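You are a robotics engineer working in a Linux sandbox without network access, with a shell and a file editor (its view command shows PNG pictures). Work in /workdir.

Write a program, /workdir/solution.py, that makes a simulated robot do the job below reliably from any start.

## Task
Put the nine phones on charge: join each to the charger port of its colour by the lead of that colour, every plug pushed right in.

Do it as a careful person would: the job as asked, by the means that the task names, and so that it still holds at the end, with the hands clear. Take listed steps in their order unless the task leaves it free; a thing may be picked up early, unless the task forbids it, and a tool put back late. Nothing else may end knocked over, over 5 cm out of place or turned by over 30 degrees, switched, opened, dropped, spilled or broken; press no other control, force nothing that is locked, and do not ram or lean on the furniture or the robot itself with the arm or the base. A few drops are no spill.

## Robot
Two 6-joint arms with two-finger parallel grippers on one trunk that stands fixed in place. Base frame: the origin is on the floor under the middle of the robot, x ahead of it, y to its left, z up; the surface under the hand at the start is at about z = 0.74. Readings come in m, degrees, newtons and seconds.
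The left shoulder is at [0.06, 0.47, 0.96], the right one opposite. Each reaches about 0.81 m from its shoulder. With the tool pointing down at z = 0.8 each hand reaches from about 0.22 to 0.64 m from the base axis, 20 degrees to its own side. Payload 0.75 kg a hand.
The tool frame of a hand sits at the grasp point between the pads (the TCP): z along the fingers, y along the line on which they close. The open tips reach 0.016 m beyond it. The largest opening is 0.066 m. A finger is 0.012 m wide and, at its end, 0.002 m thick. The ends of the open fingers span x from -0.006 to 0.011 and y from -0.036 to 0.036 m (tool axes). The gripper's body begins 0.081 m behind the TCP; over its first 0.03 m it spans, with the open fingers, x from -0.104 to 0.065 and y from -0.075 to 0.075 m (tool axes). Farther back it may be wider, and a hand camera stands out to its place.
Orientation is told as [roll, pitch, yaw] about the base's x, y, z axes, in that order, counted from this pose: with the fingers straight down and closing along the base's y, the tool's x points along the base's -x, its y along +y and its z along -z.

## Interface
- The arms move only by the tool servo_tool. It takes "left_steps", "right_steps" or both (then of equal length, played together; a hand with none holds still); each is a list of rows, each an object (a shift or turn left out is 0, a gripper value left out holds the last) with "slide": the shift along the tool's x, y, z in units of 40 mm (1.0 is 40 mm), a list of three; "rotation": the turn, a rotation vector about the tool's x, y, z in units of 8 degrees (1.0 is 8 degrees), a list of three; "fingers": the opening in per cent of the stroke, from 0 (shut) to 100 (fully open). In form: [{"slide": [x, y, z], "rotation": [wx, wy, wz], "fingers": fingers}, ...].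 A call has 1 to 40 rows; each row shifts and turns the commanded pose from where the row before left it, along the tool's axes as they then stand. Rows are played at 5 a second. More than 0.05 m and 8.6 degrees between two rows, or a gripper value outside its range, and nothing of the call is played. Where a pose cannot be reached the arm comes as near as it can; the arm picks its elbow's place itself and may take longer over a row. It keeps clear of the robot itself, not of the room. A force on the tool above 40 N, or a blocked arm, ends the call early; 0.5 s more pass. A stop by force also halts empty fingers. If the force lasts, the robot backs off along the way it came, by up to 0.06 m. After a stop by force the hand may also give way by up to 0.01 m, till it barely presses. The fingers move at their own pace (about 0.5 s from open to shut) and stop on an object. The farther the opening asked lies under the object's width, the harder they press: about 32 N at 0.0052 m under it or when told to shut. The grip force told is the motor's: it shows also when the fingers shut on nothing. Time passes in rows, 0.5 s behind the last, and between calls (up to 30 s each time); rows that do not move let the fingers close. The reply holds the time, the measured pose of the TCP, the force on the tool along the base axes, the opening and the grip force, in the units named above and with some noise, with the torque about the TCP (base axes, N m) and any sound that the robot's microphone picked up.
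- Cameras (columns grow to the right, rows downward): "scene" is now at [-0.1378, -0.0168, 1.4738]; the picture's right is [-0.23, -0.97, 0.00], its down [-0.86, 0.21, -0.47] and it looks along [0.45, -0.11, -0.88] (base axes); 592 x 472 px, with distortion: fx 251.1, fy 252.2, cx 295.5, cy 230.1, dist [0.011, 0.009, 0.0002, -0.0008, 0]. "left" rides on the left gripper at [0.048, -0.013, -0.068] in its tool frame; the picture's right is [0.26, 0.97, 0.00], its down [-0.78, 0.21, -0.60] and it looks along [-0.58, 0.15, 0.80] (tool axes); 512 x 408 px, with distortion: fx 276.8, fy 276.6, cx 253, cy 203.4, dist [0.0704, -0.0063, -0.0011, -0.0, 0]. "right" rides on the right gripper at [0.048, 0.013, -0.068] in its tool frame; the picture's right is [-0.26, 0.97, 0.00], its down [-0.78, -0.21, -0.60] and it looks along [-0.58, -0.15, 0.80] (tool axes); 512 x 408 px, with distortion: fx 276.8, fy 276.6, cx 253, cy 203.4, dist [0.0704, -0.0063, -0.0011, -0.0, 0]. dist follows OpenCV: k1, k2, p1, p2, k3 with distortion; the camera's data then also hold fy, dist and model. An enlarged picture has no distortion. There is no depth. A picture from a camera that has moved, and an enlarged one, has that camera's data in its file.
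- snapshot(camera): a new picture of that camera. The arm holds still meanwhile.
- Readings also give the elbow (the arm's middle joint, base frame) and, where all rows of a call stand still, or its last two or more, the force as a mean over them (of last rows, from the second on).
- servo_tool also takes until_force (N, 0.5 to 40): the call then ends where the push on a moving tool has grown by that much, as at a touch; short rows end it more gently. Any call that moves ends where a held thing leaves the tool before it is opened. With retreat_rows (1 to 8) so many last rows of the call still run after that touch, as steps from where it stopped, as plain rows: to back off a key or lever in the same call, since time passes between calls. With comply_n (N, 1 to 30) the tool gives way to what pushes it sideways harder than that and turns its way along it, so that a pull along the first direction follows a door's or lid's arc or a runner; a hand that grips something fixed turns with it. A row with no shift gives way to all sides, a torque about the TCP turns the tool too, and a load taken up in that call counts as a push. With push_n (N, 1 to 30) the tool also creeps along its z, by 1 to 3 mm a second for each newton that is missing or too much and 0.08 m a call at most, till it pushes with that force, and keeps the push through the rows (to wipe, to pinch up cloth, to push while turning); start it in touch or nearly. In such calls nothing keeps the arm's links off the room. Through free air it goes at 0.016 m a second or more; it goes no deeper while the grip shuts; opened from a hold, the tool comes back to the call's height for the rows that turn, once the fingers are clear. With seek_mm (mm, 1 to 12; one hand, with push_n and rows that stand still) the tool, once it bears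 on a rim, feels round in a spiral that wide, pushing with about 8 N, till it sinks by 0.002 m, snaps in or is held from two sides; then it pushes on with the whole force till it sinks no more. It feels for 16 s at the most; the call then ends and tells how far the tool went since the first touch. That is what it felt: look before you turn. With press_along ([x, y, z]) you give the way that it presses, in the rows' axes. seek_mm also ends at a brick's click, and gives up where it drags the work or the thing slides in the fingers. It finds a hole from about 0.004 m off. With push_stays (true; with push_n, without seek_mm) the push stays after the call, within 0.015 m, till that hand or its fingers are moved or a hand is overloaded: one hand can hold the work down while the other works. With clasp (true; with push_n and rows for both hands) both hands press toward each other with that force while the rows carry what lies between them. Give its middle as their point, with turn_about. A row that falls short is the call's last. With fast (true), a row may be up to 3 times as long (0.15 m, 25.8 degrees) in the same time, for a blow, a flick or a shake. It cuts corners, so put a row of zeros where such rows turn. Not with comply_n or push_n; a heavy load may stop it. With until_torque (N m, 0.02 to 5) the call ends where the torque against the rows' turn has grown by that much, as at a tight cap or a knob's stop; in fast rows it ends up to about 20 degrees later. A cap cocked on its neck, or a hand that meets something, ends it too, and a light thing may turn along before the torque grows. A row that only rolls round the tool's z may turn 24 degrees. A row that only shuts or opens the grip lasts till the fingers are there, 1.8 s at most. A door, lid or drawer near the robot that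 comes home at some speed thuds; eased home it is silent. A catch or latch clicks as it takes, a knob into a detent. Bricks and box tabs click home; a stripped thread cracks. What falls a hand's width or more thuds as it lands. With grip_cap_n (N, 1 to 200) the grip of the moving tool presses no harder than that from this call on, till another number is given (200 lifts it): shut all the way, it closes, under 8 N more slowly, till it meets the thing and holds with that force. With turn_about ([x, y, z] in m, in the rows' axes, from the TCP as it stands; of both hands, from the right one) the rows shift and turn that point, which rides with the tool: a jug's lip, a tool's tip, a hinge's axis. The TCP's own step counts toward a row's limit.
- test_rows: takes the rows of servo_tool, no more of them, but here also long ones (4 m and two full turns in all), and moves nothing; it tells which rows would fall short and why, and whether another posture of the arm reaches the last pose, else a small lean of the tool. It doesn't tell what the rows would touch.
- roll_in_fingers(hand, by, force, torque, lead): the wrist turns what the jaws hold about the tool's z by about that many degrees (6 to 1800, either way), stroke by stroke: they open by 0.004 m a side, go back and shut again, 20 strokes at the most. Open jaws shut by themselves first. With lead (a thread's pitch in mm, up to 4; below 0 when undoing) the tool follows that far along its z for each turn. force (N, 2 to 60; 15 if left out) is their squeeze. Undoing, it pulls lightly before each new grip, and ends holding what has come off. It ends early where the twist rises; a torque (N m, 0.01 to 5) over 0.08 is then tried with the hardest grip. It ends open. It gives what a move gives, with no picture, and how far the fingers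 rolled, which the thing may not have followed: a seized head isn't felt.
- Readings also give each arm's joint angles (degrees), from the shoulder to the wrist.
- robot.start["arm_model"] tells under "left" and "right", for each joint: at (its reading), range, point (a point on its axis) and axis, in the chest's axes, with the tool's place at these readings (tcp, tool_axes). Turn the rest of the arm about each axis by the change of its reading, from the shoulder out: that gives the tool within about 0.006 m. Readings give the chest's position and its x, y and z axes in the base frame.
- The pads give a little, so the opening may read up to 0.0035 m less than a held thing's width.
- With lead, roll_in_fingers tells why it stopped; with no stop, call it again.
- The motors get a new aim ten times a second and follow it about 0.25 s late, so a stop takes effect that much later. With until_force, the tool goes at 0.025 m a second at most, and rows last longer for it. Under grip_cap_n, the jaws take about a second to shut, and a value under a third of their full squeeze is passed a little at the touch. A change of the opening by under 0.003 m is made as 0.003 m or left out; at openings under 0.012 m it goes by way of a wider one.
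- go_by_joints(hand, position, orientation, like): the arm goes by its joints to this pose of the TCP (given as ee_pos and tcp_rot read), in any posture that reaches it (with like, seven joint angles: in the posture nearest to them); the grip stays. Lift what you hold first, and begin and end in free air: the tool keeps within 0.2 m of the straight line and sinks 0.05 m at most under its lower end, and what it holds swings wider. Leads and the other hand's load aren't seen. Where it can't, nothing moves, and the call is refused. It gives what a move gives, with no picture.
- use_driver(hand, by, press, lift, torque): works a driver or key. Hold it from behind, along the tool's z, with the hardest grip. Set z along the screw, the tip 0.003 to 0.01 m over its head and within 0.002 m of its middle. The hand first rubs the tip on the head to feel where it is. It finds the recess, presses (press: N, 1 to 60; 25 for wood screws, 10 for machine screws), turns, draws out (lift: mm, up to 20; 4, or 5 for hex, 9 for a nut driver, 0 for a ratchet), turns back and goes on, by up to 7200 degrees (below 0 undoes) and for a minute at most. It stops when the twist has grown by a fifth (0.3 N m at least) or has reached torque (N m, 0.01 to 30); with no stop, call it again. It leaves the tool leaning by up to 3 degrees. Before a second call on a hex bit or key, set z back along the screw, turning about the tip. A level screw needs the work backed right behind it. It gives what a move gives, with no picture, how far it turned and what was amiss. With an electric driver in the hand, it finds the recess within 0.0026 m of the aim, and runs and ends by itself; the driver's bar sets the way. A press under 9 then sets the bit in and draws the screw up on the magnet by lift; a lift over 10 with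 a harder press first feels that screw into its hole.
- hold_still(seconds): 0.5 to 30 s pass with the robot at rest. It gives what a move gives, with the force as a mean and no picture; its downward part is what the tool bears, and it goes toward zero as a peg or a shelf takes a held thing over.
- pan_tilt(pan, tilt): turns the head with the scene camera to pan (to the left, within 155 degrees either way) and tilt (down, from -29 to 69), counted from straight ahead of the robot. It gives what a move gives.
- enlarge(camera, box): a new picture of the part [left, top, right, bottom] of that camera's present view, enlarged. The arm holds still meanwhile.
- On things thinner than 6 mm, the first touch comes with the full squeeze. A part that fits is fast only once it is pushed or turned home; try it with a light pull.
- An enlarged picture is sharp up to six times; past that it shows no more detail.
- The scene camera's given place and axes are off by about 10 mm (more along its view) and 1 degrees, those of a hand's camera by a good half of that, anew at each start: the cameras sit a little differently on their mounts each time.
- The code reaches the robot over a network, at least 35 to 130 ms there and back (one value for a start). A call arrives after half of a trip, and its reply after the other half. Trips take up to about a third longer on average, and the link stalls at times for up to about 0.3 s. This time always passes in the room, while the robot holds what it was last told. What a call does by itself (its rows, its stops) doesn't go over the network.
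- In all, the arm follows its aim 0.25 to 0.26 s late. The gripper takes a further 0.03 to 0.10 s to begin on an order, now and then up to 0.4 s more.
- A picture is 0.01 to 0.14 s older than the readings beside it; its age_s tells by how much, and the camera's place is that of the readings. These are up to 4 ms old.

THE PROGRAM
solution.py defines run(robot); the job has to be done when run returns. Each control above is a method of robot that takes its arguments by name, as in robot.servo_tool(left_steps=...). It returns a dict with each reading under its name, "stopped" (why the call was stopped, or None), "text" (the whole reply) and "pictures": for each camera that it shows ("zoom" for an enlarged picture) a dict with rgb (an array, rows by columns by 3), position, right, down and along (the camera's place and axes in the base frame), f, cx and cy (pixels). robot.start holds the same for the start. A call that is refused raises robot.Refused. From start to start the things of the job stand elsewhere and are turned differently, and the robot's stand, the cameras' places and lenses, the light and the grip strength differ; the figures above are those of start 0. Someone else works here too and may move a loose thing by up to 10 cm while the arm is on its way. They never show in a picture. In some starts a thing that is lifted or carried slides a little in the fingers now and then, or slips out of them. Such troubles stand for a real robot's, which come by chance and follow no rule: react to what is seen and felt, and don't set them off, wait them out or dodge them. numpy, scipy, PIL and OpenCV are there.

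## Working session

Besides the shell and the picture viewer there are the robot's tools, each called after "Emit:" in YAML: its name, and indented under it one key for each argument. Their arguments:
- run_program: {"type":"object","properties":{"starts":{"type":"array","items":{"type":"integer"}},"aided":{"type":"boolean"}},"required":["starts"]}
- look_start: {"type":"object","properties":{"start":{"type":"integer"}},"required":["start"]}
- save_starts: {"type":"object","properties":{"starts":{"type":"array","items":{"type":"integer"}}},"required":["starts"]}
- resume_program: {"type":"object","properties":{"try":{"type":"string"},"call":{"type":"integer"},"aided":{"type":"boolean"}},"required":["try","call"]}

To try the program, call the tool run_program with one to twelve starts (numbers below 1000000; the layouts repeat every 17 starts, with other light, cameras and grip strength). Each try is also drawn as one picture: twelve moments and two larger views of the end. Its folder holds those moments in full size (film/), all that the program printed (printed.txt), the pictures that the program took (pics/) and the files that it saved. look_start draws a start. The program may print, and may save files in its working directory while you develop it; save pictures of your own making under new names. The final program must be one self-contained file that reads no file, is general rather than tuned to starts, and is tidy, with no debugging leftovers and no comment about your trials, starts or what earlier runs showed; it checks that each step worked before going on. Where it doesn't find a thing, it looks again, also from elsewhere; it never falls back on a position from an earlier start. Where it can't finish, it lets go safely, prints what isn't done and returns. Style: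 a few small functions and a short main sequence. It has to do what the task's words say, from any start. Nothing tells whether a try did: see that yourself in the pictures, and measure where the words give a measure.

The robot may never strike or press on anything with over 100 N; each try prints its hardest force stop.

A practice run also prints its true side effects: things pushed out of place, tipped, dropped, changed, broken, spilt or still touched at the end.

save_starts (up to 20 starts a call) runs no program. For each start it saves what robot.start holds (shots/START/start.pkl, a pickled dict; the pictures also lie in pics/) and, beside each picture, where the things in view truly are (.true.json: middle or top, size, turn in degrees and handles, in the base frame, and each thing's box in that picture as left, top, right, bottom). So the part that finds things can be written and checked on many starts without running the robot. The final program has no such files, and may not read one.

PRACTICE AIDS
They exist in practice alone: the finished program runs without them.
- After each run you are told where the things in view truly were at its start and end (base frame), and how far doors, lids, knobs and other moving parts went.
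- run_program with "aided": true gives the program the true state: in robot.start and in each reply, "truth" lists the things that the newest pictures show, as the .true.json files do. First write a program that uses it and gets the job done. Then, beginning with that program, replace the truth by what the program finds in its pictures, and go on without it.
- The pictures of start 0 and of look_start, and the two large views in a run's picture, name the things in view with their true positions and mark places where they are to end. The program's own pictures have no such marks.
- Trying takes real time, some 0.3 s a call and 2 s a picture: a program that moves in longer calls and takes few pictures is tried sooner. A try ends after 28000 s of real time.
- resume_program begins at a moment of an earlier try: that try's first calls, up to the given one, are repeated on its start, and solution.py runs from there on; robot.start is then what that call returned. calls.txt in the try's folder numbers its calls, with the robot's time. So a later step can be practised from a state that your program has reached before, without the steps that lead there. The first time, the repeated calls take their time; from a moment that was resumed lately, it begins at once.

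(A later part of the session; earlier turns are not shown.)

```bash
cd /workdir; ls; ls src dev; wc -l src/*
```

```text
__pycache__
build.sh
dev
old
pics
runs
shots
solution.py
src
start0
tmp
dev:
a1.py
a10.py
a11.py
a12.py
a13.py
a14.py
a15.py
a16.py
a17.py
a18.py
a19.py
a2.py
a20.py
a3.py
a4.py
a5.py
a6.py
a7.py
a8.py
a9.py
base.py
dims.py
e1.py
e10.py
e11.py
e12.py
e13.py
e14.py
e2.py
e3.py
e4.py
e5.py
e6.py
e7.py
e8.py
e9.py
ed.py
kin.py
lib.py
mock.py
off.py
ortho.py
pr.py
rep.py
sfm.py
sfm2.py
show.py
sum.sh
sv.py
tools.py
track0.py

src:
a_geom.py
b_arm.py
c_model.py
d_vision.py
dbg.py
e_hand.py
f_work.py
g_scene.py
h_job.py
   83 src/a_geom.py
  226 src/b_arm.py
   72 src/c_model.py
  333 src/d_vision.py
   45 src/dbg.py
  100 src/e_hand.py
  308 src/f_work.py
   66 src/g_scene.py
  268 src/h_job.py
 1501 total
```

View /workdir/tmp/a.png

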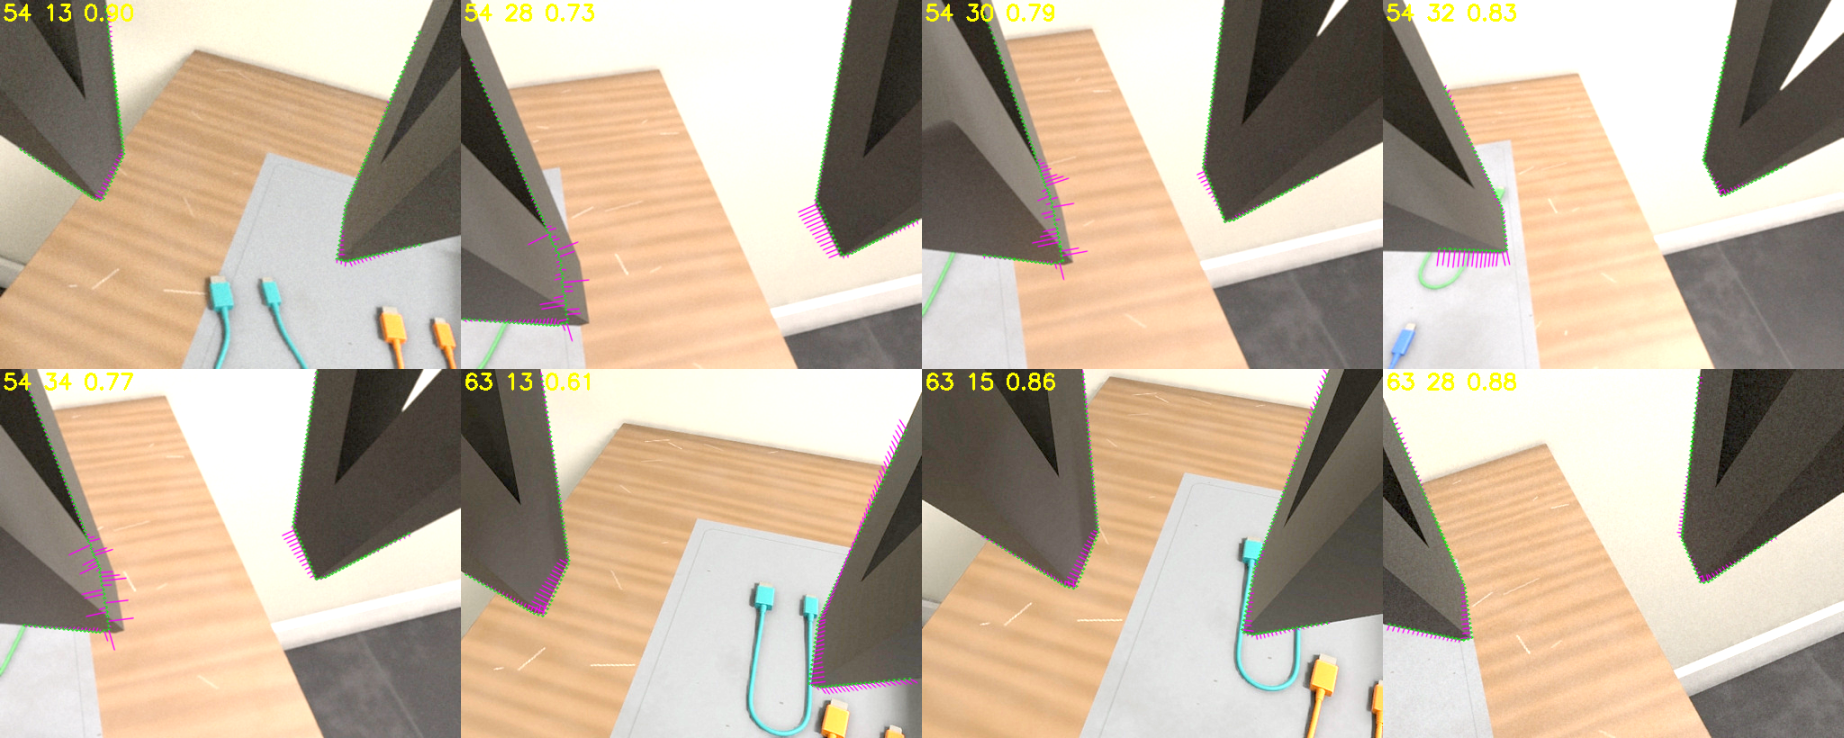

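```bash
cd /workdir; cat src/a_geom.py src/b_arm.py src/c_model.py
```

```text
"""Join nine phones to a charger, each by the lead of its colour."""
from collections import Counter, namedtuple
from contextlib import suppress

import cv2
import numpy as np
from scipy.ndimage import map_coordinates
from scipy.optimize import least_squares
from scipy.spatial.transform import Rotation

MM = 0.001
X, Y, Z = np.eye(3)
inv, norm, rad = np.linalg.inv, np.linalg.norm, np.radians


class Trouble(Exception):
    """A step did not work out."""


# ---------------------------------------------------------------- geometry

def frame(position=(0, 0, 0), turn=(0, 0, 0)):
    """A 4x4 pose from a position and a rotation vector."""
    pose = np.eye(4)
    pose[:3, :3] = cv2.Rodrigues(np.array(turn, float))[0]
    pose[:3, 3] = position
    return pose


def turn_of(pose):
    return cv2.Rodrigues(np.ascontiguousarray(pose[:3, :3]))[0][:, 0]


def frame_from_axes(position, axes):
    u, _, vt = np.linalg.svd(np.transpose(axes))
    pose = frame(position)
    pose[:3, :3] = u @ vt
    return pose


def apply(pose, points):
    return np.asarray(points) @ pose[:3, :3].T + pose[:3, 3]


def shifted(pose, shift):
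    return frame(shift) @ pose


def between(a, b, share):
    pose = a @ frame(turn=share * turn_of(inv(a) @ b))
    pose[:3, 3] = a[:3, 3] + share * (b - a)[:3, 3]
    return pose


def heading_of(pose):
    return np.arctan2(pose[1, 0], pose[0, 0])


FINGERS_DOWN = np.diag([-1.0, 1.0, -1.0, 1.0])


def hand_pose(position, lean, heading=0.0):
    """The tool with its fingers leaning forward by `lean` degrees from straight down."""
    return frame(position, heading * Z) @ frame(turn=-rad(lean) * Y) @ FINGERS_DOWN


def difference(a, b):
    """Shift and turn from pose a to pose b, along the axes of a."""
    step = inv(a) @ b
    return np.r_[step[:3, 3], turn_of(step)]


def level(pose):
    return frame(pose[:3, 3], heading_of(pose) * Z)


def grid(xs, ys, z):
    return np.stack(np.broadcast_arrays(xs[:, None], ys[None, :], z), -1)


def box_around(point, half):
    return point + np.array([[x, y, z] for x in (-1, 1) for y in (-1, 1) for z in (-1, 1)]) * half


# ---------------------------------------------------------------- arms

STROKE = 0.066
JOINTS = [0, 1, 3, 4, 5, 6]
STIFFNESS = np.array([100.0, 200.0, 215.0, 67.0, 123.0, 60.0])   # N m per radian
STICKY = np.array([1, 1, 1, 0, 0, 0])                            # joints whose friction is worth leading
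SCATTER = rad([0.06, 0.12, 0.17, 0.3, 0.3, 0.3])                 # how well a joint repeats


class Chain:
    """Kinematics of one arm. The true joint angles are the motors' plus `offsets`."""

    def __init__(self, start, side):
        model = start["arm_model"][side]
        chest = frame_from_axes(start["chest position"], start["chest axes"])
        self.zero, self.offsets = rad(model["at"])[JOINTS], np.zeros(6)
        self.low, self.high = rad(model["range"])[JOINTS].T
        self.low[2:5], self.high[3] = rad([22, -135, 9]), rad(135)   # keep off the stretched elbow and wrist
        self.points = apply(chest, model["point"])[JOINTS]
        axes = np.array(model["axis"])[JOINTS] @ chest[:3, :3].T
        self.axes = axes / norm(axes, axis=1)[:, None]
        self.tool = chest @ frame_from_axes(model["tcp"], model["tool_axes"])

    def forward(self, q):
        """The tool's pose and the Jacobian."""
        pose, axes, points = np.eye(4), [], []
        for axis, point, angle in zip(self.axes, self.points, q + self.offsets - self.zero):
            axes.append(pose[:3, :3] @ axis)
            points.append(apply(pose, point))
            joint = frame(turn=axis * angle)
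            joint[:3, 3] = point - joint[:3, :3] @ point
            pose = pose @ joint
        pose = pose @ self.tool
        return pose, np.r_[np.cross(axes, pose[:3, 3] - points).T, np.transpose(axes)]

    def inverse(self, goal, q):
        """The joint angles near q that reach the goal, or None."""
        for _ in range(25):
            pose, jacobian = self.forward(q)
            error = np.r_[(goal - pose)[:3, 3], turn_of(goal @ inv(pose))]
            step = np.linalg.solve(jacobian.T @ jacobian + 1e-6 * np.eye(6), jacobian.T @ error)
            q = q + step * min(1, 0.5 / (np.abs(step).max() + 1e-12))
            if np.abs(error).max() < 1e-4:
                return q
        return None

    def solve(self, goal):
        """The joint angles for the goal with the elbow up and the wrist bent down, or None."""
        outward = apply(goal, -0.2 * Z) - self.points[1]
        if norm(outward) > 0.63:
            return None
        bearing = np.arctan2(outward[1], outward[0])
        roll = (np.pi - np.arctan2(-goal[0, 1], goal[1, 1]) + bearing) % (2 * np.pi) - np.pi
        q = self.inverse(goal, np.r_[bearing, rad([25, 100, 0, 50]), roll])
        if q is not None and q[4] < 0:
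            q = q + [0, 0, 0, np.pi, -2 * q[4], np.pi]
        return None if q is None else (q + np.pi) % (2 * np.pi) - np.pi

    def margin(self, q):
        """Degrees to the nearest limit of a joint."""
        return -90.0 if q is None else np.degrees(np.minimum(q - self.low, self.high - q).min())


class Arm:
    """One arm, with the command that it trails and the play that its joints have."""

    def __init__(self, robot, side):
        self.robot, self.side, self.sign = robot, side, 1 if side == "left" else -1
        self.motors, self.chain = Chain(robot.start, side), Chain(robot.start, side)
        self.friction = rad([[0, 0.27], [-1.0, 0.72], [-0.45, 0.42], [0, 0], [0, 0], [0, 0]])
        self.doubt = np.array([np.diag(rad([0.3, 0.12]) ** 2)] * 6)
        self.snaps = self.pops = 0   # how often a plug was heard to latch, and to come out again
        self.read(robot.start)
        self.aim = self.goal = self.q

    @property
    def pose(self):
        return self.chain.forward(self.q)[0]

    def read(self, reply):
        self.reply = reply #DBG
        turn = Rotation.from_euler("xyz", reply[self.side + "_tcp_rot"], degrees=True).as_rotvec()
        self.q = rad(reply[self.side + "_joint angles"])[JOINTS]
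        self.refine(frame(reply[self.side + "_ee_pos"], turn) @ FINGERS_DOWN)
        self.width = reply[self.side + "_width"]
        self.snaps += (reply.get("heard") or "").count("snap")
        self.pops += (reply.get("heard") or "").count("pop")

    def refine(self, reading):
        """Take the joint angles from a reading of the tool's pose, which is the finer of the two."""
        finer = self.motors.inverse(reading, self.q)
        if finer is not None and np.abs(finer - self.q).max() < rad(3):
            self.q = finer

    def anchor(self, q):
        """Give the arm an absolute command, so that it is known again."""
        self.aim, self.goal = q + self.lead(0), q
        pose = self.motors.forward(self.aim)[0]
        angles = Rotation.from_matrix((pose @ FINGERS_DOWN)[:3, :3]).as_euler("xyz", degrees=True)
        try:
            self.read(self.robot.go_by_joints(hand=self.side, position=pose[:3, 3].tolist(), orientation=angles.tolist(),
                                              like=np.insert(np.degrees(self.aim), 2, 0).tolist()))
        except self.robot.Refused:
            say('ANCHOR REFUSED') #DBG
            self.aim = self.goal = self.q

    def rows(self, path):
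        """The rows that take the command through these joint angles."""
        rows, last = [], self.motors.forward(self.aim)[0]
        for q in path:
            pose = self.motors.forward(q)[0]
            step = difference(last, pose)
            for parts in range(int(max(norm(step[:3]) / 0.049, norm(step[3:]) / rad(8.4))) + 1, 0, -1):
                stop = between(last, pose, 1 / parts)
                step, last = difference(last, stop), stop
                rows.append({"slide": (step[:3] / 0.04).tolist(), "rotation": (step[3:] / rad(8)).tolist()})
        return rows

    def play(self, path, opening=None):
        """Send the arm through these joint angles, one per row."""
        rows = self.rows(path)
        self.aim = path[-1]
        if opening is not None:
            rows[0]["fingers"] = min(100, opening / STROKE * 100)
        for first in range(0, len(rows), 40):
            before = self.q #DBG
            reply = self.robot.servo_tool(**{self.side + "_steps": rows[first:first + 40]})
            self.read(reply)
            note('play', side=self.side, path=np.array(path), q0=before, q=self.q, t=reply['time']) #DBG
            if reply["stopped"]:
                say('STOPPED', reply["stopped"]) #DBG
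                self.anchor(self.q)
                raise Trouble("the %s arm was stopped" % self.side)

    def reach(self, goal, near=None):
        q = self.chain.solve(goal) if near is None else self.chain.inverse(goal, near)
        if self.chain.margin(q) < 0.3:
            raise Trouble("a pose is out of the %s arm's reach" % self.side)
        return q

    def eased(self, pose):
        """This pose, turned as little as it takes for the joints to reach it with ease."""
        outward = pose[:2, 3] - self.chain.points[0, :2]
        easy = hand_pose(pose[:3, 3], np.interp(norm(outward), (0.25, 0.7), (0, 55)), np.arctan2(outward[1], outward[0]))
        for share in np.linspace(0, 1, 13):
            if self.chain.margin(self.chain.solve(between(pose, easy, share))) > 4:
                break
        return between(pose, easy, share)

    def at_height(self, pose, z):
        return self.eased(shifted(pose, (z - pose[2, 3]) * Z))

    def strain(self, *poses):
        """0 if the joints reach all these poses with ease, more near their limits, infinite beyond."""
        margin = 90
        for pose in poses:
            margin = min(margin, self.chain.margin(self.chain.solve(pose)))
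            if margin < 3:
                return np.inf
        return max(0, 12 - margin) / 5

    def lead(self, way):
        """How far the command has to lie from joints that are to move this way."""
        return self.friction[:, 0] + way * self.friction[:, 1]

    def learn(self, way, travel):
        """A Kalman step on each joint's sag and friction."""
        self.doubt[:, 0, 0] += (0.01 * travel + rad(0.02)) ** 2
        seen = np.c_[np.ones(6), way]
        reach = np.einsum("jab,jb->ja", self.doubt, seen)
        gain = reach / ((seen * reach).sum(1) + SCATTER ** 2)[:, None]
        gain[(way == 0) & (STICKY == 1)] = 0
        self.friction += gain * np.clip(self.aim - self.q - self.lead(way), -rad(1), rad(1))[:, None]
        self.doubt -= gain[:, :, None] * reach[:, None, :]

    def move(self, *goals, step=0.04, opening=None):
        """Go through free air to each goal in turn; the joints take the straight way."""
        begin, path = self.q, [self.goal]
        for goal in goals:
            q, apart = self.reach(goal), difference(self.chain.forward(path[-1])[0], goal)
            count = int(max(norm(apart[:3]) / step, norm(apart[3:]) / rad(7), np.abs(q - path[-1]).max() / rad(10))) + 1
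            path += list(np.linspace(path[-1], q, count + 1)[1:])
        way = np.sign(path[-1] - path[-2]) * (np.abs(path[-1] - path[-2]) > rad(0.3)) * STICKY
        self.goal = path[-1]
        self.play([q + self.lead(0) for q in path[1:-1]] + [self.goal + self.lead(way)], opening)
        if norm(difference(self.pose, goals[-1]) * [1, 1, 1, 0.2, 0.2, 0.2]) > 0.03:
            say('SHORT', np.degrees(self.q - self.goal)) #DBG
            self.anchor(self.q)
            raise Trouble("the %s arm fell short" % self.side)
        self.learn(way, np.abs(self.q - begin).max())

    def glide(self, command, rows=1):
        rows = max(rows, int(np.abs(command - self.aim).max() / rad(2)) + 1)
        self.play(list(np.linspace(self.aim, command, rows + 1)[1:]))

    def nudge(self, goal, free=True):
        """A short, exact move."""
        self.goal = self.reach(goal, self.q)
        way = np.sign(self.goal - self.q) * (np.abs(self.goal - self.q) > rad(0.015)) * STICKY
        self.glide(self.goal + self.lead(way))
        if free:
            self.learn(way, 0)

    def bearing(self, q, way, force):
        """The command that presses from these joint angles with that force, while the tool moves this way."""
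        jacobian = self.chain.forward(q)[1]
        way = np.clip(np.linalg.solve(jacobian, np.r_[way, 0, 0, 0]) / 0.3, -1, 1) * STICKY
        return q + self.lead(way) + jacobian[:3].T @ force / STIFFNESS

    def push(self, goal, along, force):
        """Bear toward the goal: the command lies as far beyond it as this force bends the joints."""
        self.goal = self.reach(goal, self.q)
        self.glide(self.bearing(self.goal, along, along * force), 2)

    def relax(self):
        """Bring the command back to where the arm is."""
        self.goal = self.q
        self.glide(self.q + self.lead(0), 3)

    def fingers(self, opening):
        """Set the opening, in metres."""
        self.play([self.aim] * 3, opening)
        if opening == 0 or abs(self.width - opening) > 2 * MM:
            self.read(self.robot.hold_still(seconds=0.5))


# ---------------------------------------------------------------- the things

TABLE = 0.74
NAMES = ["red", "blue", "yellow", "green", "pink", "orange", "teal", "white", "purple"]
WHITE, WOOD = NAMES.index("white"), len(NAMES)
# Colours in units of the grey mat: the nine leads, then the wood.
TINTS = np.array([[1.66, 0.4, 0.33], [0.55, 0.9, 1.6], [2.04, 1.71, 0.3], [0.67, 1.3, 0.67], [2.1, 1.35, 1.55],
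                  [2.0, 1.02, 0.3], [0.37, 1.12, 1.11], [2.2, 2.2, 2.15], [1.08, 0.7, 1.39], [1.35, 1.08, 0.81]])
PITCH = 0.043
SPAN = 0.045   # how far to the right of the large plug the small one comes to lie
PORT_HEIGHT = 0.021
PLATE = 0.013   # how far a charger port's coloured plate reaches below it
SHELVES = np.array([[0.041, 0, 0.034], [0.0815, 0, 0.0715]])   # from a charger port to the phone above it
# Outline of a fingertip in the tool frame, with y counted outward from the opening.
FINGER = np.array([[-17, 3.1, -14], [-6, 0, 16], [3.8, 0, 16.3], [3.8, 1.55, 16.3], [6.5, 9, 1]]) * MM
# The charger and the two shelves in the station's frame, and the robot's foot in the base frame, as boxes.
STATION = np.array([[[0, -222, -21], [33, 222, 18]], [[35, -222, -21], [250, 222, 39]], [[78, -178, 39], [250, 178, 78]]]) * MM
FOOT = np.array([[[-0.3, -1, 0], [0.195, 1, 0.835]]])
# Points on the outside of a half-open gripper with its cameras, in the tool frame.
GRIPPER = np.array([[x, y * side, z] for side in (1, -1) for x, y, z in (
    *np.linspace((-6, 16, 16), (-25, 36, -45), 7), *np.linspace((4, 16, 16), (22, 36, -45), 7),
    *np.linspace((0, 16, 16), (0, 42, -45), 7), (-18, 75, -75), (18, 75, -75), (-18, 50, -75), (18, 50, -75),
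    (-104, 25, -90), (-55, 25, -90), (65, 25, -68))]) * MM


def clearance(points, boxes):
    return norm(np.maximum(np.maximum(boxes[:, None, 0] - points, points - boxes[:, None, 1]), 0), axis=2).min()


def rounded(x, width, height, radius):
    angles = np.linspace(0, np.pi / 2, 4)
    return [[x, sy * (width / 2 - radius * (1 - np.cos(a))), sz * (height / 2 - radius * (1 - np.sin(a)))]
            for sy in (1, -1) for sz in (1, -1) for a in angles]


class Kind:
    """A kind of plug and its port. A plug's frame lies at the foot of its nose, x along the nose."""

    def __init__(self, name, body, nose, port):
        self.name = name
        self.length, self.width, self.height = np.array(body) * MM
        self.nose, nose_width, nose_height = np.array(nose) * MM
        self.port = np.array(port) * MM   # half width and half height inside the rim
        bevel = 0.25 * MM
        self.body = np.vstack([rounded(x, self.width - 2 * inset, self.height - 2 * inset, 1.8 * MM - inset) for x, inset in
                               ((0, bevel), (-bevel, 0), (bevel - self.length, 0), (-self.length, bevel))])
        self.sleeve = np.array(rounded(-self.length, 5.9 * MM, 5.9 * MM, 2.95 * MM)
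                               + rounded(-self.length - 8 * MM, 4.5 * MM, 4.5 * MM, 2.25 * MM))
        self.metal = np.array(rounded(0, nose_width, nose_height, 0) + rounded(self.nose, nose_width, nose_height, 0))
        self.middle = -self.length / 2 * X
        self.box = box_around(self.middle, [self.length / 2 + 0.009, self.width / 2 + 0.003, self.height / 2 + 0.003])


LARGE = Kind("large", (21.9, 16, 8.03), (9, 12, 4.5), (6.6, 2.85))
SMALL = Kind("small", (19.85, 12, 6.55), (6.5, 8.3, 2.5), (4.75, 1.83))
PLUGS = [(colour, kind) for colour in range(9) for kind in (LARGE, SMALL)]


def port_place(colour, kind):
    """A port's frame in the station's, whose origin is the charger's middle port; x leads into the port."""
    return frame((4 - colour) * PITCH * Y + (SHELVES[colour % 2] if kind is SMALL else 0))


def lying(kind, x, y):
    """A plug flat on the table with its nose ahead, in the station's frame."""
    return frame((x, y, kind.height / 2 - PORT_HEIGHT))


def plug_name(colour, kind):
    return "the %s %s plug" % (NAMES[colour], kind.name)
```

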